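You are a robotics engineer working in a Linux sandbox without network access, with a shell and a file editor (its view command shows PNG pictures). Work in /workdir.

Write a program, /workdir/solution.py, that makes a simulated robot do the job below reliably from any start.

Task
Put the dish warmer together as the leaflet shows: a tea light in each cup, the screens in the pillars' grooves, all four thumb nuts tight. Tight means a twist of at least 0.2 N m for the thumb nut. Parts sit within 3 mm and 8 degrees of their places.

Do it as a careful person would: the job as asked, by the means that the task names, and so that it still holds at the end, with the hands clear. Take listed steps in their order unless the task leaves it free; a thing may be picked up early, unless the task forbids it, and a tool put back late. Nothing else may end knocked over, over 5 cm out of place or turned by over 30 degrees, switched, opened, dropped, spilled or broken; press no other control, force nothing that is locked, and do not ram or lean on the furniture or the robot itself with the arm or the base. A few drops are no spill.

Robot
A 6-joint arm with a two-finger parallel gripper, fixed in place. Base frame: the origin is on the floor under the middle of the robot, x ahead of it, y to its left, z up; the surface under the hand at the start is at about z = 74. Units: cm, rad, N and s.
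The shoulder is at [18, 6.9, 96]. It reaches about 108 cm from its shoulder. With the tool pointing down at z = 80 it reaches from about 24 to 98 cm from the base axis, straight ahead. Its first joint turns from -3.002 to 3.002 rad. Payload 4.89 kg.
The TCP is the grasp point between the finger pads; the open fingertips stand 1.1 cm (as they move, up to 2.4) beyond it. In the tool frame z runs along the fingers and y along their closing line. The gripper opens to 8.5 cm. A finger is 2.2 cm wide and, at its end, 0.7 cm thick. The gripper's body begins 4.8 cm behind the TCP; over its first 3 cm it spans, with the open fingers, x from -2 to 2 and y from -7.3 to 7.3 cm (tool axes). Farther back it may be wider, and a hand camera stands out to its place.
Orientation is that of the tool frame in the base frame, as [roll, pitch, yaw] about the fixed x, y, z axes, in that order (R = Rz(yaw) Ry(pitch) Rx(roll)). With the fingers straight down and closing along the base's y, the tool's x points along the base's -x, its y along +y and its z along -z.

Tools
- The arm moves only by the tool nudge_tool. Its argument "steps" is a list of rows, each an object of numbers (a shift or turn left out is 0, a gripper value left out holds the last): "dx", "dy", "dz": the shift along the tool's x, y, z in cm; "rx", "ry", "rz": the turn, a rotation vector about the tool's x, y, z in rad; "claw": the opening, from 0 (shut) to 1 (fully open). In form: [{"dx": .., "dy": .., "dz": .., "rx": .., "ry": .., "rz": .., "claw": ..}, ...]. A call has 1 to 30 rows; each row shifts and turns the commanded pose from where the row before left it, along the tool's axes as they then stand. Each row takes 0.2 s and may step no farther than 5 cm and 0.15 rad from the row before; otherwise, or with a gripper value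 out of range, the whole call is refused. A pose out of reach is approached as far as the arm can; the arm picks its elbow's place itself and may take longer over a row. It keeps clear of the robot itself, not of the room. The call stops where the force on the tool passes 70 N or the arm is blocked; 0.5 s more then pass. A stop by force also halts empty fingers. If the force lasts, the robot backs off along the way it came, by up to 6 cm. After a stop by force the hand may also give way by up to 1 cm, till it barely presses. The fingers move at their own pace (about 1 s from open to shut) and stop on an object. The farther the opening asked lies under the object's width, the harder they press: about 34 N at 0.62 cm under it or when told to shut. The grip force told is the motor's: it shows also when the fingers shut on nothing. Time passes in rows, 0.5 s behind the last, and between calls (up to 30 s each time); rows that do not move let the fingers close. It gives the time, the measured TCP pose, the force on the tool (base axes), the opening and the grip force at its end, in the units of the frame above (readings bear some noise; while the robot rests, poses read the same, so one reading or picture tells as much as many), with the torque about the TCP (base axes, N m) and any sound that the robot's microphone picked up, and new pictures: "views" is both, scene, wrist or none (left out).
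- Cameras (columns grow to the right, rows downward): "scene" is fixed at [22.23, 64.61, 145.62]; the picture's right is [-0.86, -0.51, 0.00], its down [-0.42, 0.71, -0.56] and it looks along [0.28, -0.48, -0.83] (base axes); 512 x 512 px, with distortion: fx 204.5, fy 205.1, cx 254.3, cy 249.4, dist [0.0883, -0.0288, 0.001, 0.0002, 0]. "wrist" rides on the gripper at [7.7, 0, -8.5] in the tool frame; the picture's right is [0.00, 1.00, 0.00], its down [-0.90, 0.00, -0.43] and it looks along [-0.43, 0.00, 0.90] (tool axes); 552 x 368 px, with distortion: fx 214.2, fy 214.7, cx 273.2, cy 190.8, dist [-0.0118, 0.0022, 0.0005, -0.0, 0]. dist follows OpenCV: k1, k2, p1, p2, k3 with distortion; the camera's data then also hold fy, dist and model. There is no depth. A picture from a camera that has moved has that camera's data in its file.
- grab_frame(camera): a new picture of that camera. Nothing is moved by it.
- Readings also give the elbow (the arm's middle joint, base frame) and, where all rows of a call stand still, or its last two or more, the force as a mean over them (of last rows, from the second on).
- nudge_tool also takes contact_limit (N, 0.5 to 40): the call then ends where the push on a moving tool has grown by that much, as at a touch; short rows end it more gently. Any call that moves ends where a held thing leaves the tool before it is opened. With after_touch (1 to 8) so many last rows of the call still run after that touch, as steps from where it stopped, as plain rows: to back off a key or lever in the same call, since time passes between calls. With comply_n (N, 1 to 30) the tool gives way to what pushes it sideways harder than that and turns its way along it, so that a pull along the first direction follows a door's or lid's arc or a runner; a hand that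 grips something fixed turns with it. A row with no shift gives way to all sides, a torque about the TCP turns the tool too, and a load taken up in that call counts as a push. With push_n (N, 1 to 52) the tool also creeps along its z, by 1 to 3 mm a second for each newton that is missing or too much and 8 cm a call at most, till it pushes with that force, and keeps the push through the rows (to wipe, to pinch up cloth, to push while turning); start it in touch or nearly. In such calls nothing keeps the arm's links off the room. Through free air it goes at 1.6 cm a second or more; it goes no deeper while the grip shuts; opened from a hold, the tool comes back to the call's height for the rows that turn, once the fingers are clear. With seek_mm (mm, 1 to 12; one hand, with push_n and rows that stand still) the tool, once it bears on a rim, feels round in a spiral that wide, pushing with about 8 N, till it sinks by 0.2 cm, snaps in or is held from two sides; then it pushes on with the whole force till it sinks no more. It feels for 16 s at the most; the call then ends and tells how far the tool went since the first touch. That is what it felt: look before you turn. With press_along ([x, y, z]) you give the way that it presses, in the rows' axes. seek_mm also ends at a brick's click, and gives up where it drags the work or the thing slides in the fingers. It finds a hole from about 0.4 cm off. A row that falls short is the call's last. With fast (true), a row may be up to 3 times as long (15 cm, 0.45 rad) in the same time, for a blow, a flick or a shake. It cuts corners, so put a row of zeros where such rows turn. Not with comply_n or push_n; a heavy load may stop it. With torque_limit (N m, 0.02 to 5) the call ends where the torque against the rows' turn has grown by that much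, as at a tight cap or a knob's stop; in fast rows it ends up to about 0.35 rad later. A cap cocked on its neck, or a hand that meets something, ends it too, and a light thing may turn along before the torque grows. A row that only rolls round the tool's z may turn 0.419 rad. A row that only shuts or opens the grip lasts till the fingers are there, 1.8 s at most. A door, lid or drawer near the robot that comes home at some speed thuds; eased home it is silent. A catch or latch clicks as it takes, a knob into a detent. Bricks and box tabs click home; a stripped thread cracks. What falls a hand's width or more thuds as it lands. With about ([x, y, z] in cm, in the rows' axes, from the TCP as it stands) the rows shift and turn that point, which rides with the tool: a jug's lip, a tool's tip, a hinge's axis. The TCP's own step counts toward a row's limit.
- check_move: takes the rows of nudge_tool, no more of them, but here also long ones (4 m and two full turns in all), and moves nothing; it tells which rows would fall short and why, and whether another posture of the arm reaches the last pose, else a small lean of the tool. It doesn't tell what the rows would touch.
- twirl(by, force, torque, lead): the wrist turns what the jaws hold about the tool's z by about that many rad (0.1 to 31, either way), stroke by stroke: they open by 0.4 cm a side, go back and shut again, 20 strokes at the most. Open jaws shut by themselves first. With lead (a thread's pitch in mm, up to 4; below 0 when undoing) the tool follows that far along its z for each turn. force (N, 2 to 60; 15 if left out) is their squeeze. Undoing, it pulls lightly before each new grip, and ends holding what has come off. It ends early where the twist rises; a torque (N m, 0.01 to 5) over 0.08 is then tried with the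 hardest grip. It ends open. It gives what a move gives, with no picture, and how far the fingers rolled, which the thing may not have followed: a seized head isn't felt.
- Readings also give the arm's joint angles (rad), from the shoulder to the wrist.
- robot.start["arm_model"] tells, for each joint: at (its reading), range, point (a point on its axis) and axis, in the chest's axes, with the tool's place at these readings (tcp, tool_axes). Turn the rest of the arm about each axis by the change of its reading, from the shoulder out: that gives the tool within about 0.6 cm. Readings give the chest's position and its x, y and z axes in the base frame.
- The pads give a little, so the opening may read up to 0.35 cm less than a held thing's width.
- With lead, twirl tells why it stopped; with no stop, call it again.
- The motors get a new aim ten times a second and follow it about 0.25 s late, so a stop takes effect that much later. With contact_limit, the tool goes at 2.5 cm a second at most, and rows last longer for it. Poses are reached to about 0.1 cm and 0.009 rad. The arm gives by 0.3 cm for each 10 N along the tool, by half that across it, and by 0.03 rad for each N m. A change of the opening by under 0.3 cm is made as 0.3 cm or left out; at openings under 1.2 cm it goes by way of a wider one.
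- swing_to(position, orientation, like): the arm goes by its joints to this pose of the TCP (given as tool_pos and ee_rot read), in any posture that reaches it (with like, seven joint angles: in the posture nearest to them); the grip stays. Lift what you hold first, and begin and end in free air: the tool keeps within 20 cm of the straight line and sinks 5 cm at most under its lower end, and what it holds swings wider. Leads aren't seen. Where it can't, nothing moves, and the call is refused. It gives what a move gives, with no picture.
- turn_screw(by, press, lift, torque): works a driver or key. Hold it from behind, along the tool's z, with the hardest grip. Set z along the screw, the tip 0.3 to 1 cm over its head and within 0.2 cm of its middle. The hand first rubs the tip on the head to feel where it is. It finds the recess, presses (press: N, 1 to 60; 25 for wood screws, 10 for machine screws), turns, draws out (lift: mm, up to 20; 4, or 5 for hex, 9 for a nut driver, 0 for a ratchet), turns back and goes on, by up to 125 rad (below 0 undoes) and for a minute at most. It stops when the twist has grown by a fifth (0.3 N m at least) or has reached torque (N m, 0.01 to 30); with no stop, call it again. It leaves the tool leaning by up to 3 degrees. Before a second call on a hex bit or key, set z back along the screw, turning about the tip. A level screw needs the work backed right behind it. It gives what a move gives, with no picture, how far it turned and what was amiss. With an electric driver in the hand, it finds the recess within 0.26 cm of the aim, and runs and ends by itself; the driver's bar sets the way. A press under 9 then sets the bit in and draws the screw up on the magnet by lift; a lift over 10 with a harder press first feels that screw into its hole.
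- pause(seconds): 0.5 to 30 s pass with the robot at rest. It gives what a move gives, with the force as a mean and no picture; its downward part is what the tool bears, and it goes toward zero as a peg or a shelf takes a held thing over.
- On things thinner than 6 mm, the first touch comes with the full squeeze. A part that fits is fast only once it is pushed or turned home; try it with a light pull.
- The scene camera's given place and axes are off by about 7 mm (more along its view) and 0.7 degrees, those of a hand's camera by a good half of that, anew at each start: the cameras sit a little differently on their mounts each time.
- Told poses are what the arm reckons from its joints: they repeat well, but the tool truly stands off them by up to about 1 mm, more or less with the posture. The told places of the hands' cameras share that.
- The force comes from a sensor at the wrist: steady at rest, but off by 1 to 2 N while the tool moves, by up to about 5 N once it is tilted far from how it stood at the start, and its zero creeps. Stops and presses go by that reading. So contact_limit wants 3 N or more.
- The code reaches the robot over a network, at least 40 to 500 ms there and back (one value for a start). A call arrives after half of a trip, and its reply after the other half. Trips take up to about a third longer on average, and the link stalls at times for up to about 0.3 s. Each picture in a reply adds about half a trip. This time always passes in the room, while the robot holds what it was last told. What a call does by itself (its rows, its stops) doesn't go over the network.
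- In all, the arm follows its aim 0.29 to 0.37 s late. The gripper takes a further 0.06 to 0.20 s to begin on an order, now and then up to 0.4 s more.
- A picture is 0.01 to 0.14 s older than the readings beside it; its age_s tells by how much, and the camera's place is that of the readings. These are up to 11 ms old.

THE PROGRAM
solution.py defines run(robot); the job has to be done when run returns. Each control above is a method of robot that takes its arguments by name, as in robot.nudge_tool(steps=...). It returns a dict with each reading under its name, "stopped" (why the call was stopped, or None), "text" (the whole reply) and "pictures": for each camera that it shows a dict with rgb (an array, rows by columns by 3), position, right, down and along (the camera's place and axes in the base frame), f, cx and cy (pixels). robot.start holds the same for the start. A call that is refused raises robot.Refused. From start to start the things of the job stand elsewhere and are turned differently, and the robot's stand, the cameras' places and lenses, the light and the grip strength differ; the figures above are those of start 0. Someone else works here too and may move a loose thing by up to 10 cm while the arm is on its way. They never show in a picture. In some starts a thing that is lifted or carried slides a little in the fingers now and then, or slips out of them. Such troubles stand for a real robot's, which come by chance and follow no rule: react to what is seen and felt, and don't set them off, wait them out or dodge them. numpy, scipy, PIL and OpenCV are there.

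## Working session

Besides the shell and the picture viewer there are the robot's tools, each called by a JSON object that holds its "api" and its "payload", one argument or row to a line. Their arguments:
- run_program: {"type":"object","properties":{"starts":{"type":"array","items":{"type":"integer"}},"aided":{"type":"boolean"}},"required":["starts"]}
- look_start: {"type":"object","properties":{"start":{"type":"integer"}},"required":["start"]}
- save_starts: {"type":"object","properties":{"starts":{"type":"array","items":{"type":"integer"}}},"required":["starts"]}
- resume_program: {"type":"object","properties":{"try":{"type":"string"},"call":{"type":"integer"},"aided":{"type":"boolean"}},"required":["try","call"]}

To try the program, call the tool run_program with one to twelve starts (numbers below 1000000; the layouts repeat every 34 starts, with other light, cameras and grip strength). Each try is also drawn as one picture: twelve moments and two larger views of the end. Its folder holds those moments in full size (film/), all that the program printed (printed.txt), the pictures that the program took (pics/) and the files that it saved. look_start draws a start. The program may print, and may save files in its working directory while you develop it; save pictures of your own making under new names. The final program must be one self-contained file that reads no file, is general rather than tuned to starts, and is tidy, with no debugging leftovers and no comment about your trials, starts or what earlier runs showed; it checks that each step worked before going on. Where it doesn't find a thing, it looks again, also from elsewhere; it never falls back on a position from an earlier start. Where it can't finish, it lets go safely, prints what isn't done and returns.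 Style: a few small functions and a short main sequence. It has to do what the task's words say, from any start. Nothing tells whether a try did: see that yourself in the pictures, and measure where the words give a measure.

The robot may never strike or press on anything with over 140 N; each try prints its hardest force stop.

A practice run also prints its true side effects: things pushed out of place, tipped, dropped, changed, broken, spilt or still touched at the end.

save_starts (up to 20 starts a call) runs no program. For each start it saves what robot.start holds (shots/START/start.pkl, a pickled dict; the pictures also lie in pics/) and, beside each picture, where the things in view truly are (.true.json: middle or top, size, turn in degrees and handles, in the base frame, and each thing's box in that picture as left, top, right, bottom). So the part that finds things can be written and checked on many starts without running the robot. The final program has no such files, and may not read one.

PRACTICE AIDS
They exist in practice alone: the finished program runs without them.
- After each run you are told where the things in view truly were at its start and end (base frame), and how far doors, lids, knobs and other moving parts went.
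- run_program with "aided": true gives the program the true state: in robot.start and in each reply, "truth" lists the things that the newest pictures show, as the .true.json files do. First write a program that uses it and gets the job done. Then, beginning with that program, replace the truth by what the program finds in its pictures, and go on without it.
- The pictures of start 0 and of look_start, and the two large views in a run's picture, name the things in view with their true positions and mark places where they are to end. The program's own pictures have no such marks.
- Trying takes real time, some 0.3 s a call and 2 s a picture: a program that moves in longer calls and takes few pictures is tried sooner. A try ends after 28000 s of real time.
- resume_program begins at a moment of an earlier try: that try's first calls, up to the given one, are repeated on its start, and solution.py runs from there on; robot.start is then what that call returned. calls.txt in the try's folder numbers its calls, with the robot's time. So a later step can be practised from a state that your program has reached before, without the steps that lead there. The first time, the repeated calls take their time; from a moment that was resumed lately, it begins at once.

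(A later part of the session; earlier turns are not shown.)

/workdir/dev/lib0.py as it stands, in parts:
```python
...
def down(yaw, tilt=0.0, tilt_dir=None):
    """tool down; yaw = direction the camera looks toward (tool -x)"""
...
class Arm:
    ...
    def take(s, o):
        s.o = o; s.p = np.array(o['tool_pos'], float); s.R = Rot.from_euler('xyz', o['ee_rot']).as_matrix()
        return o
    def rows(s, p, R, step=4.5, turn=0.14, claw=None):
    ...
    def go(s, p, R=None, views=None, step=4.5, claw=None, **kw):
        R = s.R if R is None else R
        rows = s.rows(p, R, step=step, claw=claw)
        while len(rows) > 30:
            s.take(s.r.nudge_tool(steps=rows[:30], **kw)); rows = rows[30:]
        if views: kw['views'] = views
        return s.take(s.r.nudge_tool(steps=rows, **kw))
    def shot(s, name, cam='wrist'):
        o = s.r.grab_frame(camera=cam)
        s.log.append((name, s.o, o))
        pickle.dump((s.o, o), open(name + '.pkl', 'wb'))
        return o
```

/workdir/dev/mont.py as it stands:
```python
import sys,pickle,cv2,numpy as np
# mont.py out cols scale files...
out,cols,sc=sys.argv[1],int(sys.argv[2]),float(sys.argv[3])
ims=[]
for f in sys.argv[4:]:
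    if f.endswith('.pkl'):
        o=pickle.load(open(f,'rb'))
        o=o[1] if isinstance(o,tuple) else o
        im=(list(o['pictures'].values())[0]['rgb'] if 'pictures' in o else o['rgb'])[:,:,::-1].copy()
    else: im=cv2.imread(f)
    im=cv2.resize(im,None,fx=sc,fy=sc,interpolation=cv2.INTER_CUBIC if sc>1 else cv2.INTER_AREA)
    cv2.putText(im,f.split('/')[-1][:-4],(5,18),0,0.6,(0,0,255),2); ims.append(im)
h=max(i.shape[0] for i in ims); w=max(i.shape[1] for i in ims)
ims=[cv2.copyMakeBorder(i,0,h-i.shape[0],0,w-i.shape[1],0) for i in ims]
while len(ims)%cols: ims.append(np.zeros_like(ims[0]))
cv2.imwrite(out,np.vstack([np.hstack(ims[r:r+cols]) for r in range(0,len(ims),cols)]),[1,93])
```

View /workdir/dev/out/b.jpg

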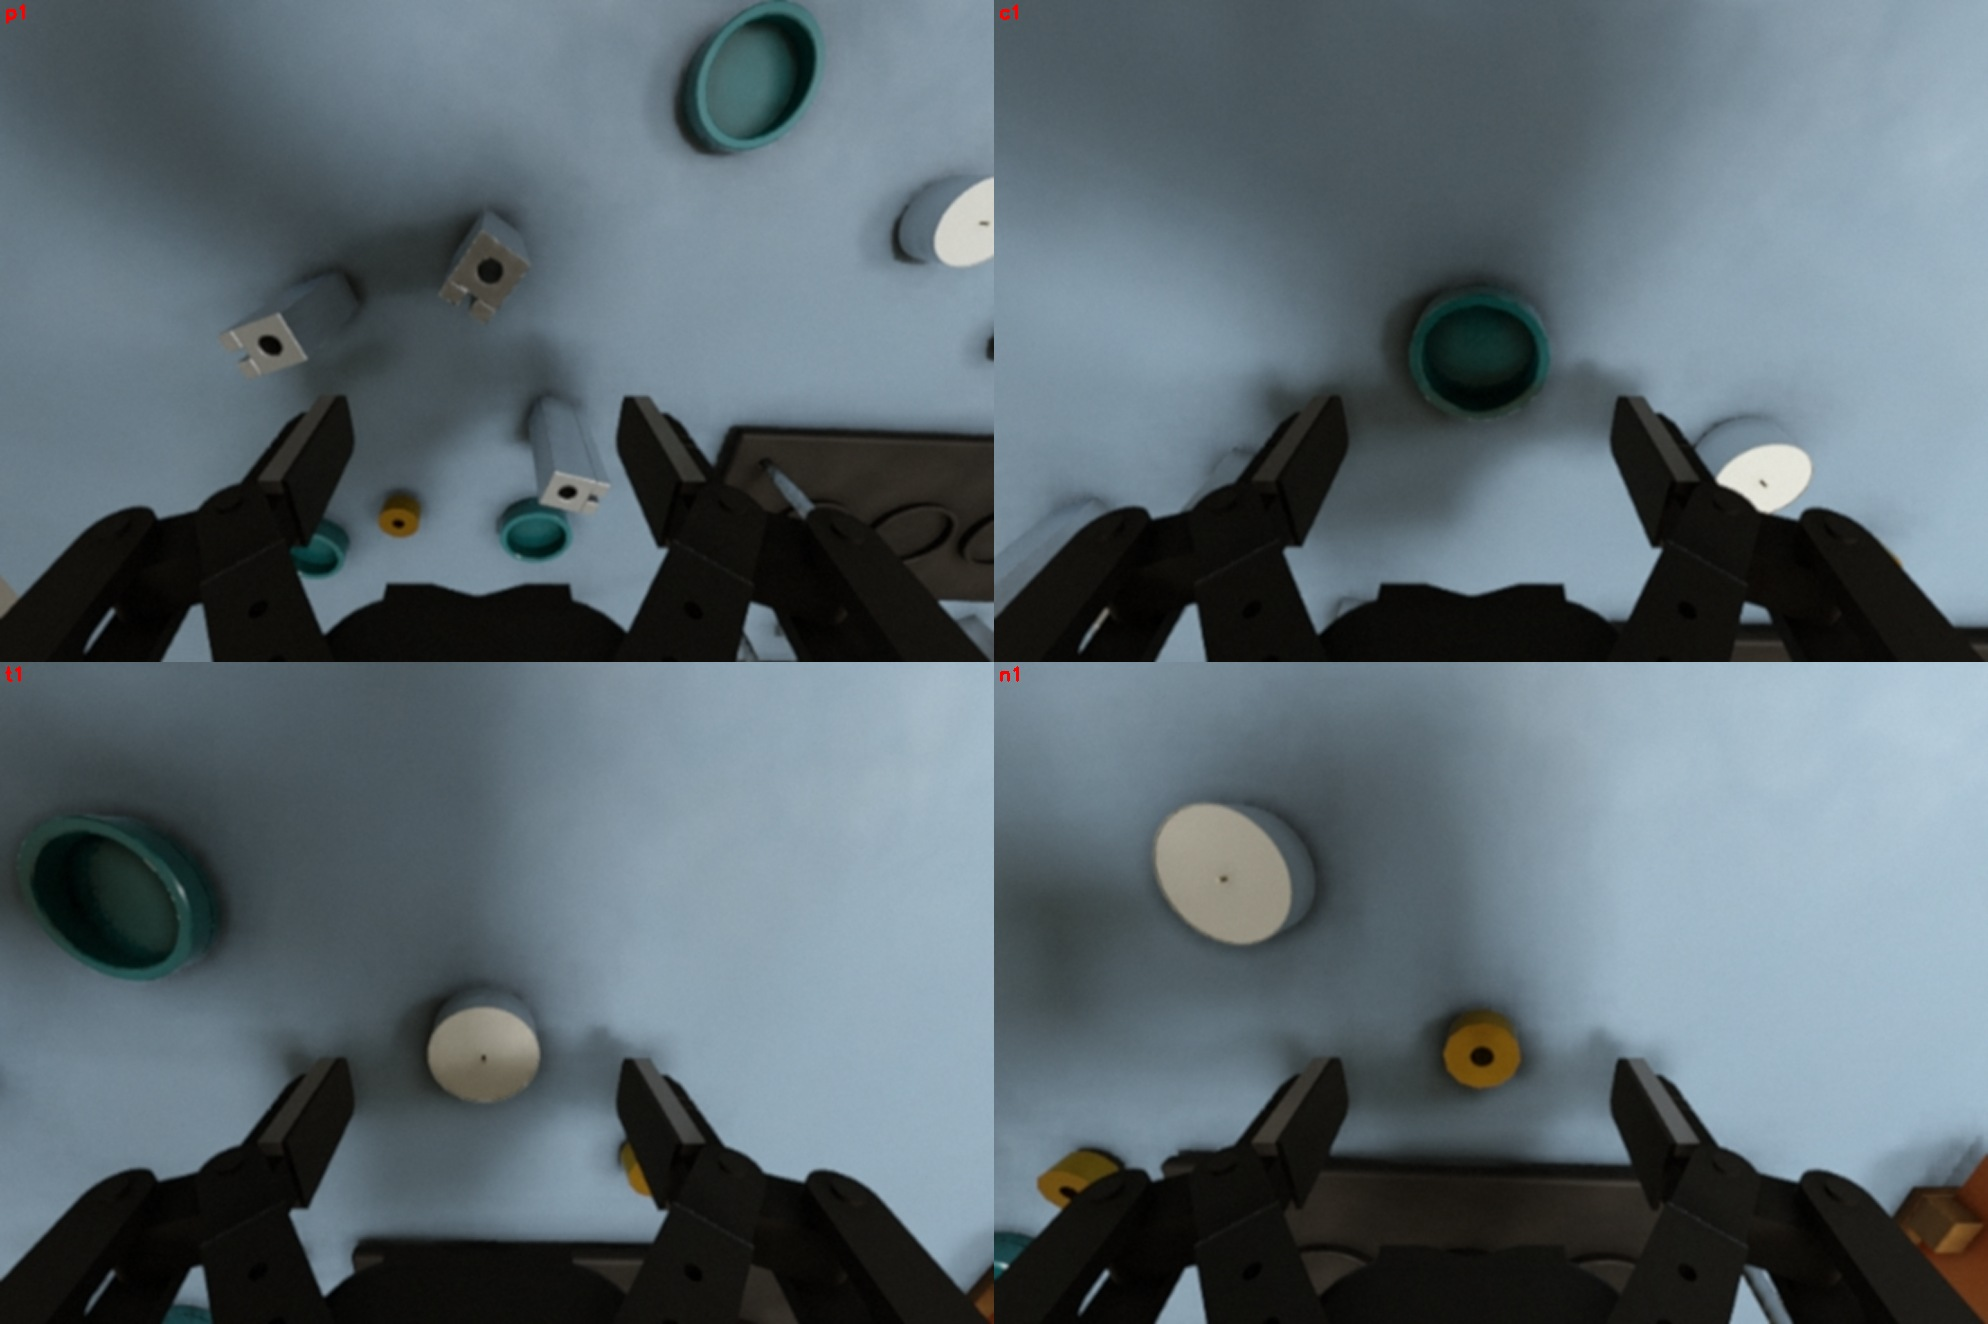

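```bash
cd /workdir && cat > dev/truth.py <<'E'
import json,numpy as np
def truth(i):
    t={}
    for c in ('scene','wrist'):
        for o in json.load(open(f'/workdir/shots/{i%34}/pics/000_{c}.true.json'))['things']:
            t[(o['name'],tuple(o['centre']))]=o
    return list(t.values())
E
cat > dev/layouts.py <<'E'
import sys; sys.path.insert(0,'dev')
from truth import *
import cv2
ims=[];S=2.2
col={'warmer base':(60,60,60),'candle cup':(130,130,0),'tea light':(180,180,180),'grooved pillar':(255,0,0),'wind screen':(0,100,220),'top grate':(0,0,220),'thumb nut':(0,190,220)}
sz=set()
for i in range(34):
    T=truth(i); im=np.full((230,300,3),255,np.uint8)
    scr=[o for o in T if o['name']=='wind screen']; b=[o for o in T if o['name']=='warmer base'][0]; g=[o for o in T if o['name']=='top grate'][0]
    a=np.radians(scr[0]['yaw']); u=np.array([np.cos(a),np.sin(a)]); v=np.array([-u[1],u[0]])
    P=lambda p:(int(160-S*((p-np.array(scr[0]['centre'][:2]))@v+18)),int(220-S*(p@u)))
    cv2.circle(im,P(np.array([6.,0])),int(91*S),(0,200,0),1);cv2.circle(im,P(np.array([6.,0])),4,(0,200,0),-1)
    for o in T:
        sz.add((o['name'],tuple(o['size']),tuple(o['foot_top_z']),o['tilt']))
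        c=np.array(o['centre'][:2]);y=np.radians(o['yaw']);e=np.array([np.cos(y),np.sin(y)]);f=np.array([-e[1],e[0]])
        pts=[P(c+e*o['size'][0]/2*sx+f*o['size'][1]/2*sy) for sx,sy in((1,1),(1,-1),(-1,-1),(-1,1))]
        cv2.polylines(im,[np.array(pts)],True,col[o['name']],1,cv2.LINE_AA)
    cv2.putText(im,str(i),(5,20),0,0.6,(0,0,0),2); cv2.rectangle(im,(0,0),(299,229),(0,0,0)); ims.append(im)
    c=np.array(b['centre'][:2]);y=np.radians(b['yaw']);e=np.array([np.cos(y),np.sin(y)]);f=np.array([-e[1],e[0]])
    d=lambda p:round(float(np.hypot(p[0]-6,p[1])),1)
    print(i,'scr yaw',[o['yaw'] for o in scr],'d',[d(o['centre']) for o in scr],'post',max(d(c+e*11.5*sx+f*5.4*sy) for sx in(1,-1) for sy in (1,-1)),'grate',d(g['centre']),'small',max(d(o['centre']) for o in T if o['size'][0]<6),min(d(o['centre']) for o in T if o['size'][0]<6),'minsep',round(min(np.hypot(*(np.array(o['centre'][:2])-p['centre'][:2])) for o in T for p in T if o is not p and o['size'][0]<6 and p['size'][0]<6),1))
print(sz)
while len(ims)%6: ims.append(np.zeros_like(ims[0]))
cv2.imwrite('dev/out/a.png',np.vstack([np.hstack(ims[r:r+6]) for r in range(0,36,6)]))
E
python3 dev/layouts.py
cat dev/lib0.py - > solution.py <<'E'

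def brief(o):
    return f"t={o['clock']} p={o['tool_pos']} r={o['ee_rot']} F={o['contact_force']} T={o['ft_torque']} w={o['gripper_width']} g={o['grasp_force']} stop={o['stopped']}"

def run(robot):
    a = Arm(robot)
    def n(rows, **kw):
        o = a.take(robot.nudge_tool(steps=rows, **kw)); print(rows[:2], kw, brief(o)); return o
    o = a.go([50, -38, 90], down(0)); print(brief(o))
    for i in range(3): n([{'dx': 0}])
    for d in (0.02, 0.02, 0.02, 0.05, 0.05, 0.1, 0.1, -0.1, -0.1, -0.05, -0.05, 0.3, -0.3, 1, -1, 1, -1, 4, -4): n([{'dx': d}])
    for d in (0.002, 0.002, 0.005, 0.005, -0.005, 0.02, -0.02, 0.1, -0.1): n([{'rz': d}])
    for d in (0.002, 0.002, 0.005, -0.005, -0.005): n([{'rx': d}])
    for k in range(3):
        for i in range(4):
            o = a.go([50 + 6 * k, -38, 85], down(0)); print('servo', brief(o))
    for w in (8.5, 6.5, 4.8, 3.8, 2.7, 2.0, 0.0):
        o = a.go([50, -38, 77.2], down(0), claw=w / 8.5)
        o = n([{'claw': w / 8.5}])
        a.shot('open%d' % (w * 10))
        o = n([{'dz': 0.1}] * 26, contact_limit=4)
        print(o['text'].split('\n')[0:2])
        o = n([{'dz': 0}] * 3)
        a.go([50, -38, 77.5], down(0))
    a.go([50, -38, 92], down(0), claw=1)
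    k = 0
    for z, yaws in ((95, (0, 1.2, 2.4, -1.2, -2.4)), (88, (-1.57, 0, 1.57))):
        for y in yaws:
            a.go([62.7 + 3 * math.cos(y), 16 + 3 * math.sin(y), z], down(0) if abs(y) < 0.1 else a.R)
            a.go(a.p, down(y / 2)); a.go(a.p, down(y))
            a.shot('cal%d' % k); k += 1
            a.go(a.p, down(y / 2)); a.go(a.p, down(0))
    a.go([56, 27.5, 88], down(0)); a.go([57.8, 27.6, 84.6], down(0)); a.shot('rod0')
    a.go([61, 27.6, 84.6], down(0)); a.shot('rod1')
    a.go([56, 27.5, 90], down(0))
    a.go([54, 27.5, 85], down(0, 0.7)); a.shot('rod2')
    a.go([54, 27.5, 95], down(0))
E
```

```text
0 scr yaw [0.0, 0.0] d [72.8, 69.9] post 68.2 grate 74.7 small 74.7 31.7 minsep 8.7
1 scr yaw [-45.0, -45.0] d [78.7, 76.0] post 74.5 grate 94.0 small 80.6 34.5 minsep 6.4
2 scr yaw [-45.0, -45.0] d [88.6, 85.7] post 84.5 grate 99.5 small 99.6 46.7 minsep 7.5
3 scr yaw [-45.0, -45.0] d [89.8, 87.1] post 84.4 grate 105.3 small 93.5 45.4 minsep 6.9
4 scr yaw [-45.0, -45.0] d [89.8, 87.1] post 89.8 grate 105.8 small 93.1 50.4 minsep 5.7
5 scr yaw [-45.0, -45.0] d [84.7, 82.4] post 83.4 grate 97.6 small 91.7 55.0 minsep 7.4
6 scr yaw [-45.0, -45.0] d [85.7, 82.9] post 80.7 grate 101.9 small 87.9 43.8 minsep 7.3
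7 scr yaw [-45.0, -45.0] d [87.1, 84.7] post 85.3 grate 100.6 small 94.8 50.9 minsep 6.1
8 scr yaw [-45.0, -45.0] d [78.7, 76.0] post 68.7 grate 92.2 small 91.6 42.3 minsep 6.8
9 scr yaw [-45.0] d [87.1] post 84.5 grate 89.7 small 92.5 48.3 minsep 7.0
10 scr yaw [0.0, 0.0] d [75.9, 72.8] post 71.6 grate 90.3 small 82.7 31.8 minsep 5.7
11 scr yaw [-45.0, -45.0] d [82.9, 80.3] post 80.6 grate 83.0 small 94.2 40.1 minsep 6.4
12 scr yaw [-45.0, -45.0] d [92.7, 89.8] post 82.1 grate 103.9 small 101.0 53.5 minsep 7.6
13 scr yaw [-45.0, -45.0] d [92.7, 89.8] post 88.5 grate 97.4 small 102.3 44.9 minsep 7.2
14 scr yaw [-45.0, -45.0] d [91.9, 88.6] post 85.4 grate 105.2 small 88.9 44.6 minsep 8.5
15 scr yaw [-45.0, -45.0] d [89.8, 87.1] post 74.2 grate 105.6 small 96.4 46.6 minsep 5.9
16 scr yaw [-45.0, -45.0] d [81.7, 78.7] post 77.7 grate 98.6 small 81.4 44.0 minsep 7.8
17 scr yaw [-45.0, -45.0] d [84.8, 81.7] post 76.1 grate 98.8 small 93.2 36.5 minsep 7.4
18 scr yaw [-45.0, -45.0] d [88.6, 85.7] post 91.1 grate 105.7 small 89.8 46.3 minsep 5.7
19 scr yaw [-45.0, -45.0] d [92.7, 89.8] post 87.8 grate 106.1 small 92.8 47.1 minsep 6.1
20 scr yaw [-45.0, -45.0] d [78.7, 76.0] post 73.7 grate 89.6 small 79.5 37.7 minsep 8.1
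21 scr yaw [0.0, 0.0] d [92.1, 89.6] post 91.8 grate 95.8 small 103.7 49.5 minsep 6.8
22 scr yaw [0.0, 0.0] d [75.9, 72.8] post 72.8 grate 91.5 small 72.9 36.0 minsep 7.4
23 scr yaw [-45.0, -45.0] d [84.8, 81.7] post 75.6 grate 104.8 small 87.2 41.3 minsep 5.6
24 scr yaw [-45.0, -45.0] d [87.1, 84.7] post 90.7 grate 99.7 small 101.1 51.1 minsep 5.0
25 scr yaw [-45.0, -45.0] d [78.7, 76.0] post 75.4 grate 90.4 small 87.1 44.2 minsep 7.1
26 scr yaw [-45.0, -45.0] d [85.7, 82.9] post 82.5 grate 100.0 small 89.3 44.3 minsep 6.9
27 scr yaw [-45.0, -45.0] d [84.8, 81.7] post 83.7 grate 99.2 small 82.8 39.9 minsep 6.1
28 scr yaw [-45.0, -45.0] d [84.8, 81.7] post 80.9 grate 102.6 small 82.8 40.5 minsep 6.0
29 scr yaw [-45.0, -45.0] d [82.9, 80.3] post 80.0 grate 105.6 small 89.1 45.3 minsep 6.9
30 scr yaw [-45.0, -45.0] d [88.1, 84.8] post 84.2 grate 103.6 small 82.3 47.1 minsep 8.1
31 scr yaw [0.0, 0.0] d [75.9, 72.8] post 64.2 grate 94.3 small 73.7 33.9 minsep 6.6
32 scr yaw [-45.0, -45.0] d [76.0, 73.5] post 72.9 grate 90.3 small 83.1 37.3 minsep 6.5
33 scr yaw [-45.0, -45.0] d [84.8, 81.7] post 79.5 grate 104.5 small 85.5 44.8 minsep 7.5
{('wind screen', (20.8, 0.3, 4.6), (74.6, 79.2), 0), ('grooved pillar', (2.7, 2.0, 6.2), (74.0, 80.2), 0), ('thumb nut', (2.7, 2.7, 1.5), (74.0, 75.5), 0), ('tea light', (3.8, 3.8, 1.8), (74.0, 75.8), 0), ('warmer base', (27.0, 15.0, 9.1), (74.0, 83.1), 0), ('top grate', (27.0, 13.8, 2.3), (74.0, 76.3), 0), ('candle cup', (4.8, 4.8, 1.5), (74.0, 75.5), 0)}
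```

View /workdir/dev/out/a.png

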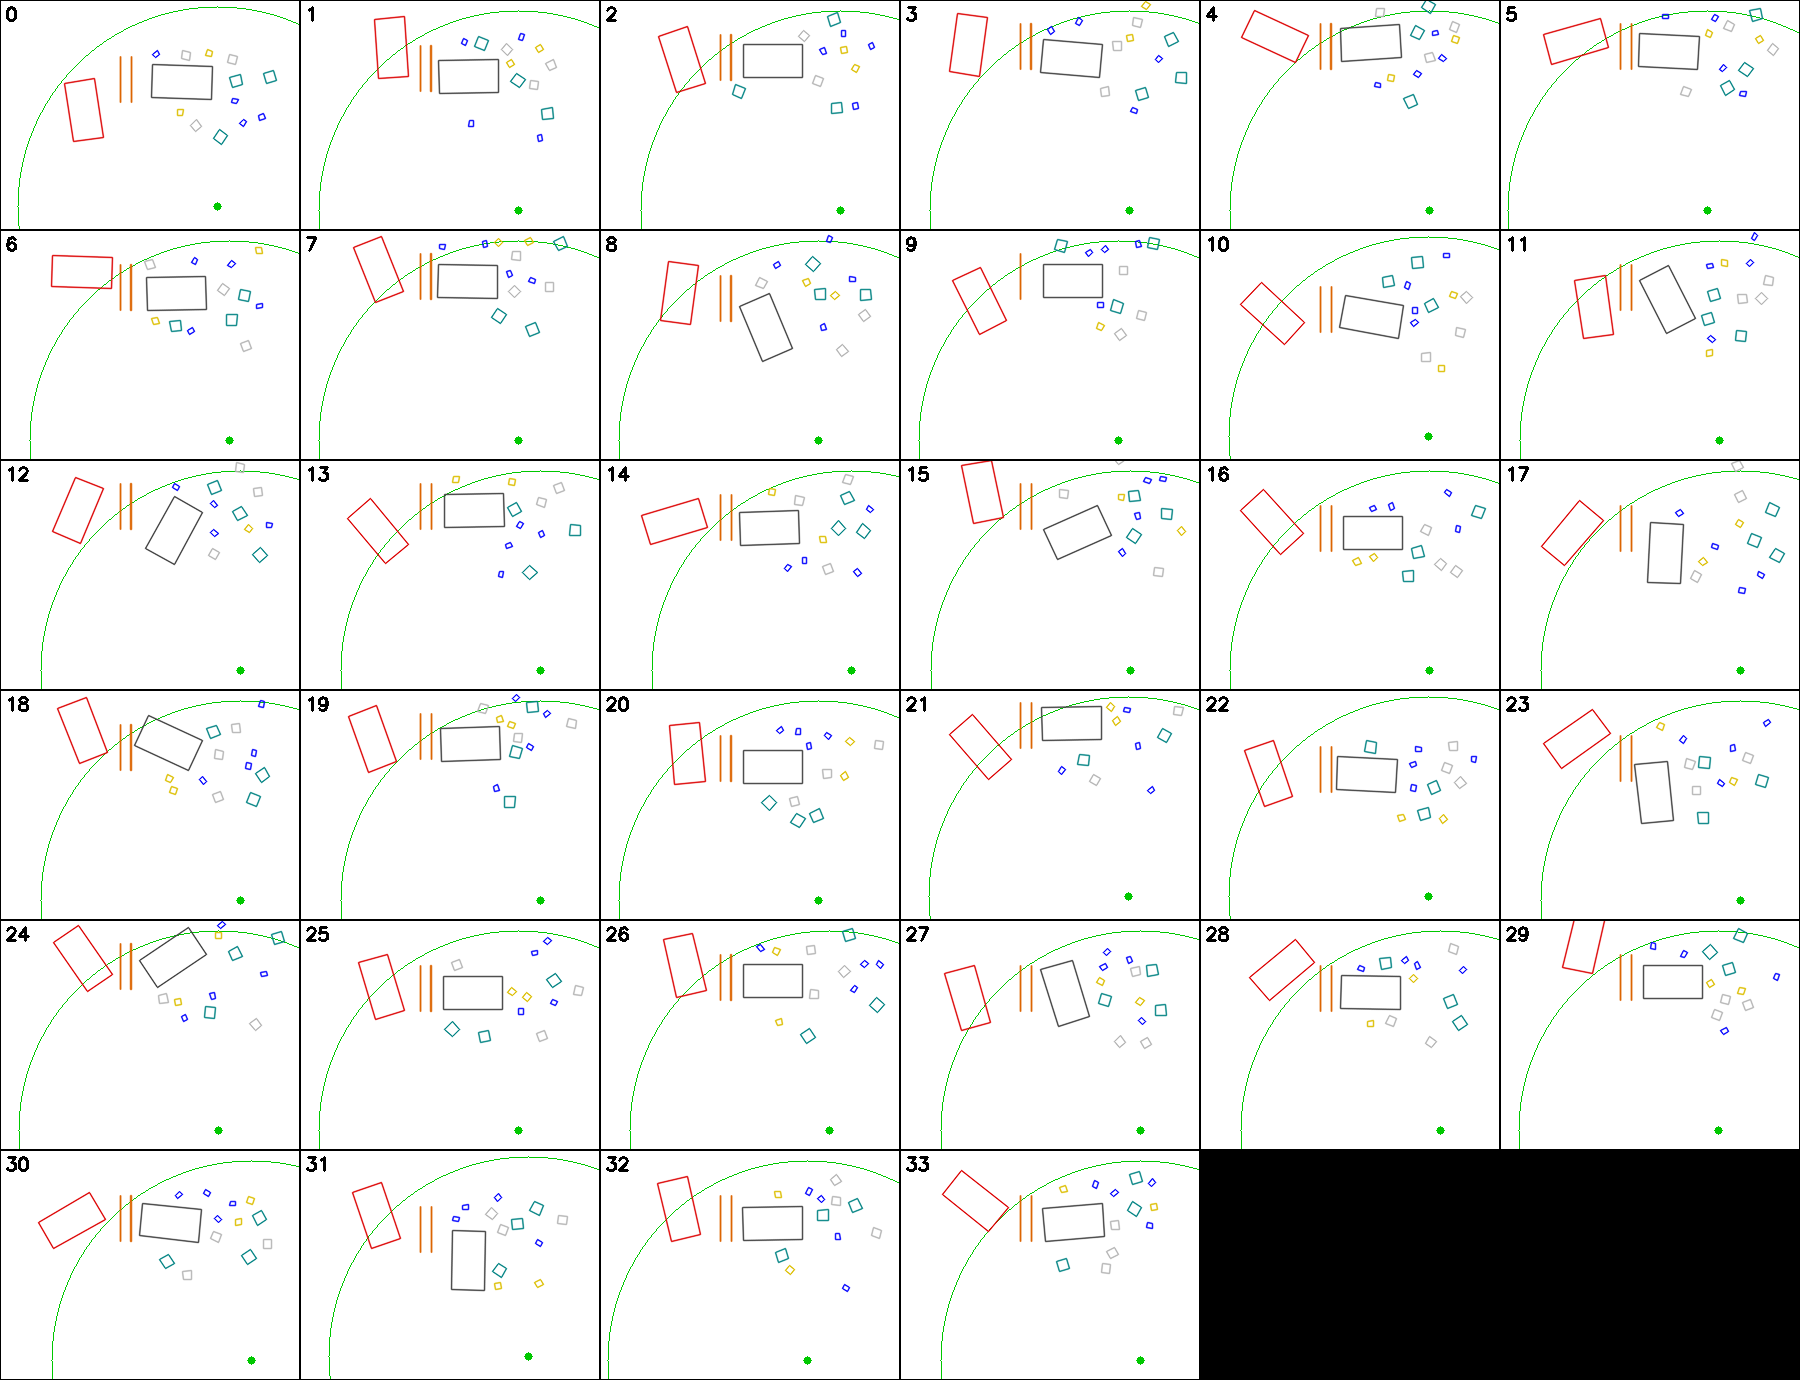

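{"api": "run_program", "payload": {
  "starts": [0],
  "aided": true
}}

```text
start 0: the program ran to its end; ended at 206 s after 149 calls; force stops 0; side effects: none; picture: runs/005_start0/film.png
truly, at the start (base frame, cm): warmer base middle [62.7, 16.0, 78.5], turned -92.0 degrees; candle cup middle [65.0, -24.1, 74.7], turned 19.0 degrees; tea light middle [42.8, 9.6, 74.9], turned -47.0 degrees; candle cup middle [37.7, -1.5, 74.7], turned -35.0 degrees; tea light middle [72.9, -7.0, 74.9], turned 76.0 degrees; candle cup middle [63.1, -8.7, 74.7], turned -75.0 degrees; tea light middle [74.7, 14.2, 74.9], turned -11.0 degrees; grooved pillar middle [75.4, 27.7, 77.1], turned -52.0 degrees; grooved pillar middle [44.2, -11.9, 77.1], turned -35.0 degrees; grooved pillar middle [46.8, -20.2, 77.1], turned -70.0 degrees; grooved pillar middle [54.1, -7.9, 77.1], turned 73.0 degrees; wind screen middle [64.0, 44.0, 76.9], turned 0.0 degrees; wind screen middle [64.0, 39.0, 76.9], turned 0.0 degrees; top grate middle [49.9, 60.4, 75.1], turned 9.0 degrees; thumb nut middle [48.8, 16.8, 74.7], turned 85.0 degrees; thumb nut middle [75.8, 3.6, 74.7], turned 165.0 degrees
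truly, at the end (base frame, cm): warmer base middle [62.7, 16.0, 78.5], turned -92.0 degrees; candle cup middle [65.0, -24.1, 74.7], turned 19.0 degrees; tea light middle [42.8, 9.6, 74.9], turned -47.0 degrees; candle cup middle [37.7, -1.5, 74.7], turned -35.0 degrees; tea light middle [72.9, -7.0, 74.9], turned 76.0 degrees; candle cup middle [63.1, -8.7, 74.7], turned -75.0 degrees; tea light middle [74.7, 14.2, 74.9], turned -11.0 degrees; grooved pillar middle [75.4, 27.7, 77.1], turned -52.0 degrees; grooved pillar middle [44.2, -11.9, 77.1], turned -35.0 degrees; grooved pillar middle [46.8, -20.2, 77.1], turned -70.0 degrees; grooved pillar middle [54.1, -7.9, 77.1], turned 73.0 degrees; wind screen middle [64.0, 44.0, 76.9], turned 0.0 degrees; wind screen middle [64.0, 39.0, 76.9], turned 0.0 degrees; top grate middle [49.9, 60.4, 75.1], turned 9.0 degrees; thumb nut middle [48.8, 16.8, 74.7], turned 85.0 degrees; thumb nut middle [61.7, -17.6, 74.7], turned -141.0 degrees
0.1}, {'dz': 0.1}] {'contact_limit': 4} t=89.3 p=[50.07, -38.06, 76.29] r=[-3.137, 0.0, 3.138] F=[0.1, -0.3, 0.7] T=[0.0, 0.06, -0.01] w=3.84 g=0.0 stop=stopped in row 12: the force on the tool changed by as much as was asked; the commanded pose now lies on the row's line, as far along as the tool got
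['clock: 89.3', 'tool_pos: [50.07, -38.06, 76.29]']
[{'dz': 0}, {'dz': 0}] {} t=90.8 p=[50.08, -38.06, 76.3] r=[-3.137, 0.0, 3.138] F=[0.0, -0.1, 0.3] T=[-0.02, 0.04, 0.0] w=3.84 g=0.0 stop=None
[{'claw': 0.31764705882352945}] {} t=94.5 p=[49.98, -38.05, 77.18] r=[-3.142, -0.005, 3.138] F=[0.1, 0.0, -0.2] T=[0.0, 0.01, 0.03] w=2.72 g=0.0 stop=None
[{'dz': 0.1}, {'dz': 0.1}] {'contact_limit': 4} t=98.0 p=[49.96, -38.01, 76.42] r=[-3.142, -0.005, 3.138] F=[-0.4, 0.2, 0.2] T=[-0.08, -0.05, 0.03] w=2.72 g=0.1 stop=stopped in row 12: the force on the tool changed by as much as was asked; the commanded pose now lies on the row's line, as far along as the tool got
['clock: 98.0', 'tool_pos: [49.96, -38.01, 76.42]']
[{'dz': 0}, {'dz': 0}] {} t=99.4 p=[49.96, -38.01, 76.42] r=[-3.142, -0.005, 3.138] F=[-0.2, 0.1, 0.3] T=[-0.05, -0.02, 0.03] w=2.72 g=0.0 stop=None
[{'claw': 0.23529411764705882}] {} t=103.4 p=[49.96, -38.04, 77.18] r=[3.141, -0.005, 3.138] F=[0.0, -0.1, -0.2] T=[-0.02, 0.01, 0.03] w=2.04 g=0.1 stop=None
[{'dz': 0.1}, {'dz': 0.1}] {'contact_limit': 4} t=106.7 p=[49.97, -38.04, 76.43] r=[3.141, -0.003, 3.138] F=[0.0, -0.1, 0.4] T=[-0.02, 0.04, 0.05] w=2.04 g=0.1 stop=stopped in row 11: the force on the tool changed by as much as was asked; the commanded pose now lies on the row's line, as far along as the tool got
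['clock: 106.7', 'tool_pos: [49.97, -38.04, 76.43]']
[{'dz': 0}, {'dz': 0}] {} t=108.1 p=[49.97, -38.05, 76.43] r=[3.141, -0.005, 3.138] F=[0.2, -0.1, 0.4] T=[-0.01, 0.05, 0.04] w=2.04 g=0.1 stop=None
[{'claw': 0.0}] {} t=111.9 p=[49.97, -38.02, 77.2] r=[3.142, -0.005, -3.136] F=[0.0, -0.2, -0.1] T=[-0.02, 0.02, 0.03] w=0.0 g=25.2 stop=None
[{'dz': 0.1}, {'dz': 0.1}] {'contact_limit': 4} t=115.0 p=[49.98, -38.01, 76.41] r=[3.142, -0.005, -3.136] F=[0.4, -0.2, 0.6] T=[0.0, 0.07, 0.03] w=0.0 g=25.0 stop=stopped in row 10: the force on the tool changed by as much as was asked; the commanded pose now lies on the row's line, as far along as the tool got
['clock: 115.0', 'tool_pos: [49.98, -38.01, 76.41]']
[{'dz': 0}, {'dz': 0}] {} t=116.5 p=[49.98, -38.01, 76.41] r=[3.142, -0.005, -3.136] F=[0.2, -0.2, 0.4] T=[0.0, 0.06, 0.03] w=0.0 g=24.6 stop=None
```

```bash
cd /workdir && cut -c1-125 runs/005_start0/printed.txt | grep -v "^\['clock" | head -72; cd runs/005_start0;  python3 ../../dev/mont.py ../../dev/out/b.jpg 2 1.8 rod0.pkl rod1.pkl rod2.pkl open0.pkl
```

```text
t=1.7 p=[50.04, -38.0, 89.93] r=[-3.139, -0.002, -3.14] F=[-0.1, 0.0, -0.1] T=[-0.03, -0.02, 0.01] w=8.51 g=0.1 stop=None
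[{'dx': 0}] {} t=2.8 p=[50.0, -38.01, 89.97] r=[-3.138, 0.002, -3.14] F=[-0.1, 0.0, -0.2] T=[-0.02, -0.01, 0.01] w=8.51 g=0.1
[{'dx': 0}] {} t=3.8 p=[50.01, -38.01, 89.96] r=[-3.138, 0.002, -3.14] F=[-0.2, 0.1, 0.0] T=[-0.04, -0.02, 0.0] w=8.51 g=0.1 
[{'dx': 0}] {} t=4.9 p=[50.01, -38.01, 89.97] r=[-3.138, 0.002, -3.14] F=[-0.2, 0.2, -0.2] T=[-0.04, -0.01, 0.0] w=8.51 g=0.1
[{'dx': 0.02}] {} t=6.0 p=[50.01, -38.01, 89.96] r=[-3.138, 0.002, -3.14] F=[-0.3, 0.1, 0.0] T=[-0.04, -0.03, 0.0] w=8.51 g=0
[{'dx': 0.02}] {} t=7.0 p=[50.0, -38.01, 89.96] r=[-3.138, 0.002, -3.14] F=[-0.2, 0.1, 0.0] T=[-0.03, -0.02, 0.0] w=8.51 g=0.
[{'dx': 0.02}] {} t=8.1 p=[50.01, -38.01, 89.96] r=[-3.138, 0.002, -3.14] F=[-0.2, 0.1, 0.1] T=[-0.03, -0.02, 0.0] w=8.51 g=0
[{'dx': 0.05}] {} t=9.1 p=[49.84, -37.98, 89.97] r=[-3.138, 0.002, -3.14] F=[0.1, 0.2, -0.1] T=[-0.02, 0.03, -0.01] w=8.51 g=
[{'dx': 0.05}] {} t=10.2 p=[49.85, -37.98, 89.96] r=[-3.138, 0.002, -3.14] F=[0.2, 0.2, -0.2] T=[-0.01, 0.03, -0.02] w=8.51 g
[{'dx': 0.1}] {} t=11.2 p=[49.75, -38.04, 89.97] r=[-3.138, 0.002, -3.14] F=[-0.1, 0.3, -0.1] T=[-0.03, -0.02, 0.0] w=8.51 g=
[{'dx': 0.1}] {} t=12.3 p=[49.62, -38.01, 89.98] r=[-3.138, 0.002, -3.14] F=[0.2, 0.0, -0.1] T=[-0.02, 0.01, 0.0] w=8.51 g=0.
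[{'dx': -0.1}] {} t=13.3 p=[49.78, -38.04, 89.95] r=[-3.138, 0.002, -3.14] F=[0.1, 0.1, -0.4] T=[-0.05, 0.0, 0.0] w=8.51 g=0.
[{'dx': -0.1}] {} t=14.4 p=[49.85, -37.99, 89.98] r=[-3.138, 0.002, -3.14] F=[-0.1, 0.2, -0.4] T=[-0.07, -0.02, 0.01] w=8.51 
[{'dx': -0.05}] {} t=15.4 p=[49.85, -37.99, 89.98] r=[-3.138, 0.002, -3.14] F=[-0.2, 0.1, -0.2] T=[-0.04, -0.03, 0.01] w=8.51
[{'dx': -0.05}] {} t=16.5 p=[50.0, -38.02, 89.98] r=[-3.138, 0.002, -3.14] F=[-0.2, 0.1, -0.2] T=[-0.04, -0.04, 0.0] w=8.51 g
[{'dx': 0.3}] {} t=17.5 p=[49.61, -38.01, 89.97] r=[-3.138, 0.002, -3.14] F=[0.0, 0.2, 0.1] T=[-0.04, -0.01, 0.01] w=8.51 g=0
[{'dx': -0.3}] {} t=18.6 p=[49.99, -38.01, 89.96] r=[-3.138, 0.002, -3.14] F=[-0.3, 0.1, 0.1] T=[-0.05, -0.05, -0.01] w=8.51 
[{'dx': 1}] {} t=19.6 p=[48.97, -37.96, 89.98] r=[-3.138, 0.004, -3.14] F=[0.2, 0.2, 0.1] T=[-0.03, 0.01, 0.01] w=8.51 g=0.1 
[{'dx': -1}] {} t=20.7 p=[49.96, -37.98, 89.99] r=[-3.138, 0.002, -3.14] F=[-0.4, 0.0, 0.1] T=[0.0, -0.07, 0.02] w=8.51 g=0.0
[{'dx': 1}] {} t=21.7 p=[48.97, -37.96, 89.97] r=[-3.138, 0.004, -3.14] F=[0.3, 0.0, -0.2] T=[-0.02, 0.07, 0.02] w=8.51 g=0.2
[{'dx': -1}] {} t=22.8 p=[49.96, -37.99, 89.98] r=[-3.138, 0.002, -3.14] F=[-0.4, 0.0, -0.2] T=[-0.02, -0.04, 0.03] w=8.51 g=
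[{'dx': 4}] {} t=23.8 p=[45.91, -38.02, 90.0] r=[-3.138, 0.005, -3.14] F=[0.2, -0.1, -0.1] T=[0.0, 0.04, 0.01] w=8.51 g=0.1 s
[{'dx': -4}] {} t=24.9 p=[49.97, -37.96, 90.0] r=[-3.138, -0.002, -3.14] F=[-0.1, 0.0, -0.5] T=[-0.02, 0.0, 0.01] w=8.51 g=0.
[{'rz': 0.002}] {} t=26.0 p=[49.93, -37.97, 90.01] r=[-3.138, 0.002, -3.14] F=[-0.4, 0.1, -0.3] T=[-0.03, -0.05, 0.02] w=8.51
[{'rz': 0.002}] {} t=27.0 p=[49.93, -37.97, 90.01] r=[-3.138, 0.002, -3.14] F=[-0.4, -0.1, -0.1] T=[-0.01, -0.03, 0.02] w=8.5
[{'rz': 0.005}] {} t=28.1 p=[49.97, -38.04, 90.01] r=[-3.138, 0.001, 3.134] F=[-0.3, -0.1, 0.0] T=[0.0, -0.02, 0.02] w=8.51 g
[{'rz': 0.005}] {} t=29.1 p=[49.97, -38.04, 90.01] r=[-3.138, 0.002, 3.126] F=[-0.3, 0.1, -0.1] T=[-0.04, -0.04, 0.04] w=8.51
[{'rz': -0.005}] {} t=30.2 p=[49.98, -38.04, 90.01] r=[-3.138, 0.002, 3.134] F=[-0.3, -0.2, -0.2] T=[0.01, -0.02, 0.04] w=8.5
[{'rz': 0.02}] {} t=31.2 p=[49.98, -38.04, 90.02] r=[-3.138, 0.002, 3.117] F=[-0.2, 0.0, -0.2] T=[-0.03, -0.01, 0.04] w=8.51 
[{'rz': -0.02}] {} t=32.3 p=[49.98, -38.04, 90.02] r=[-3.138, 0.002, 3.133] F=[-0.2, 0.1, -0.2] T=[-0.05, -0.01, 0.04] w=8.51
[{'rz': 0.1}] {} t=33.3 p=[49.98, -38.04, 90.02] r=[-3.138, 0.002, 3.032] F=[-0.2, -0.2, -0.1] T=[-0.01, -0.01, 0.04] w=8.51 
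[{'rz': -0.1}] {} t=34.4 p=[49.98, -38.04, 90.02] r=[-3.138, 0.002, 3.136] F=[-0.3, 0.0, -0.2] T=[-0.03, -0.02, 0.01] w=8.51 
[{'rx': 0.002}] {} t=35.5 p=[49.98, -38.04, 90.02] r=[-3.138, 0.002, 3.135] F=[-0.3, 0.0, -0.1] T=[-0.03, -0.02, 0.02] w=8.51
[{'rx': 0.002}] {} t=36.5 p=[49.98, -38.04, 90.02] r=[-3.138, 0.002, 3.135] F=[-0.2, -0.1, -0.2] T=[-0.01, -0.01, 0.02] w=8.5
[{'rx': 0.005}] {} t=37.6 p=[49.98, -38.04, 90.02] r=[-3.138, 0.002, 3.135] F=[-0.4, -0.1, -0.2] T=[-0.01, -0.04, 0.02] w=8.5
[{'rx': -0.005}] {} t=38.6 p=[49.98, -38.04, 90.02] r=[-3.138, 0.002, 3.135] F=[-0.3, -0.1, 0.0] T=[-0.01, -0.03, 0.01] w=8.5
[{'rx': -0.005}] {} t=39.7 p=[49.98, -38.04, 90.02] r=[-3.138, 0.002, 3.135] F=[-0.2, 0.1, -0.1] T=[-0.03, -0.02, 0.01] w=8.5
servo t=41.0 p=[49.97, -37.99, 84.94] r=[3.138, -0.003, 3.135] F=[-0.1, -0.2, 0.1] T=[0.02, -0.01, 0.03] w=8.51 g=0.1 stop=No
servo t=42.0 p=[49.95, -37.96, 84.95] r=[3.138, -0.001, -3.138] F=[-0.2, 0.1, 0.3] T=[-0.02, 0.01, 0.02] w=8.51 g=0.0 stop=No
servo t=43.0 p=[50.08, -37.98, 85.07] r=[-3.138, 0.002, -3.14] F=[-0.1, -0.1, 0.1] T=[-0.01, -0.01, 0.02] w=8.51 g=0.0 stop=N
servo t=44.1 p=[49.98, -38.04, 85.06] r=[-3.138, 0.002, -3.14] F=[0.3, 0.0, 0.0] T=[0.0, 0.05, 0.03] w=8.51 g=0.0 stop=None
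servo t=45.4 p=[56.0, -37.99, 84.95] r=[3.138, -0.005, -3.14] F=[-0.1, 0.0, -0.2] T=[-0.04, 0.0, 0.01] w=8.51 g=0.1 stop=None
servo t=46.4 p=[55.98, -37.98, 84.96] r=[-3.138, 0.002, 3.137] F=[-0.8, -0.2, -0.3] T=[0.01, -0.1, 0.0] w=8.51 g=0.0 stop=Non
servo t=47.5 p=[55.97, -37.95, 85.05] r=[-3.14, 0.002, 3.137] F=[-0.6, -0.3, -0.4] T=[0.02, -0.08, 0.01] w=8.51 g=0.0 stop=No
servo t=48.5 p=[56.02, -38.06, 84.93] r=[3.134, -0.003, -3.138] F=[-0.2, -0.2, -0.1] T=[-0.02, 0.0, 0.03] w=8.51 g=0.1 stop=N
servo t=49.8 p=[61.99, -38.02, 85.04] r=[3.141, -0.002, -3.138] F=[-0.6, 0.3, -0.3] T=[-0.07, -0.08, 0.03] w=8.51 g=0.0 stop=
servo t=50.8 p=[61.98, -38.03, 85.03] r=[3.141, 0.002, 3.137] F=[-0.4, 0.0, 0.0] T=[-0.01, -0.05, 0.03] w=8.51 g=0.1 stop=Non
servo t=51.9 p=[62.09, -37.96, 85.03] r=[3.141, 0.002, -3.138] F=[-0.3, 0.1, 0.1] T=[-0.03, -0.05, 0.02] w=8.51 g=0.0 stop=No
servo t=52.9 p=[61.97, -38.01, 84.93] r=[3.141, 0.002, -3.138] F=[-0.4, -0.2, 0.0] T=[0.01, -0.05, 0.02] w=8.51 g=0.1 stop=No
[{'claw': 1.0}] {} t=55.6 p=[49.93, -37.97, 77.28] r=[-3.136, -0.003, 3.137] F=[0.0, 0.0, -0.2] T=[-0.01, 0.02, 0.01] w=8.51 
[{'dz': 0.1}, {'dz': 0.1}] {'contact_limit': 4} t=61.7 p=[49.91, -37.98, 75.11] r=[-3.138, -0.003, 3.137] F=[0.0, -0.1, 0.5] 
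[{'dz': 0}, {'dz': 0}] {} t=63.1 p=[49.91, -37.97, 75.11] r=[-3.138, -0.003, 3.138] F=[-0.3, -0.1, 0.1] T=[0.02, -0.03, 0.0] 
[{'claw': 0.7647058823529411}] {} t=66.9 p=[49.95, -37.98, 77.27] r=[3.133, 0.002, -3.136] F=[0.0, -0.2, 0.0] T=[0.0, 0.0, 0.
[{'dz': 0.1}, {'dz': 0.1}] {'contact_limit': 4} t=71.5 p=[49.98, -38.02, 75.8] r=[3.135, 0.002, -3.136] F=[0.1, 0.1, 0.7] T=[
[{'dz': 0}, {'dz': 0}] {} t=73.0 p=[49.98, -38.02, 75.8] r=[3.135, 0.002, -3.136] F=[0.4, 0.4, 0.7] T=[-0.03, 0.06, 0.0] w=6.
[{'claw': 0.5647058823529412}] {} t=76.8 p=[49.96, -37.99, 77.19] r=[-3.138, -0.002, 3.138] F=[0.0, 0.0, -0.1] T=[-0.02, -0.0
[{'dz': 0.1}, {'dz': 0.1}] {'contact_limit': 4} t=80.5 p=[49.97, -37.98, 76.14] r=[-3.138, -0.002, 3.138] F=[0.0, 0.2, -0.1] 
[{'dz': 0}, {'dz': 0}] {} t=81.9 p=[49.98, -37.98, 76.14] r=[-3.138, -0.002, 3.138] F=[0.1, 0.1, -0.1] T=[-0.03, 0.03, 0.01] 
[{'claw': 0.44705882352941173}] {} t=85.7 p=[50.08, -38.01, 77.14] r=[-3.137, 0.0, 3.138] F=[0.1, 0.0, 0.1] T=[-0.02, 0.01, 0
[{'dz': 0.1}, {'dz': 0.1}] {'contact_limit': 4} t=89.3 p=[50.07, -38.06, 76.29] r=[-3.137, 0.0, 3.138] F=[0.1, -0.3, 0.7] T=[
[{'dz': 0}, {'dz': 0}] {} t=90.8 p=[50.08, -38.06, 76.3] r=[-3.137, 0.0, 3.138] F=[0.0, -0.1, 0.3] T=[-0.02, 0.04, 0.0] w=3.8
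[{'claw': 0.31764705882352945}] {} t=94.5 p=[49.98, -38.05, 77.18] r=[-3.142, -0.005, 3.138] F=[0.1, 0.0, -0.2] T=[0.0, 0.01,
[{'dz': 0.1}, {'dz': 0.1}] {'contact_limit': 4} t=98.0 p=[49.96, -38.01, 76.42] r=[-3.142, -0.005, 3.138] F=[-0.4, 0.2, 0.2] 
[{'dz': 0}, {'dz': 0}] {} t=99.4 p=[49.96, -38.01, 76.42] r=[-3.142, -0.005, 3.138] F=[-0.2, 0.1, 0.3] T=[-0.05, -0.02, 0.03]
[{'claw': 0.23529411764705882}] {} t=103.4 p=[49.96, -38.04, 77.18] r=[3.141, -0.005, 3.138] F=[0.0, -0.1, -0.2] T=[-0.02, 0.
[{'dz': 0.1}, {'dz': 0.1}] {'contact_limit': 4} t=106.7 p=[49.97, -38.04, 76.43] r=[3.141, -0.003, 3.138] F=[0.0, -0.1, 0.4] 
[{'dz': 0}, {'dz': 0}] {} t=108.1 p=[49.97, -38.05, 76.43] r=[3.141, -0.005, 3.138] F=[0.2, -0.1, 0.4] T=[-0.01, 0.05, 0.04] 
[{'claw': 0.0}] {} t=111.9 p=[49.97, -38.02, 77.2] r=[3.142, -0.005, -3.136] F=[0.0, -0.2, -0.1] T=[-0.02, 0.02, 0.03] w=0.0 
[{'dz': 0.1}, {'dz': 0.1}] {'contact_limit': 4} t=115.0 p=[49.98, -38.01, 76.41] r=[3.142, -0.005, -3.136] F=[0.4, -0.2, 0.6]
[{'dz': 0}, {'dz': 0}] {} t=116.5 p=[49.98, -38.01, 76.41] r=[3.142, -0.005, -3.136] F=[0.2, -0.2, 0.4] T=[0.0, 0.06, 0.03] w
```

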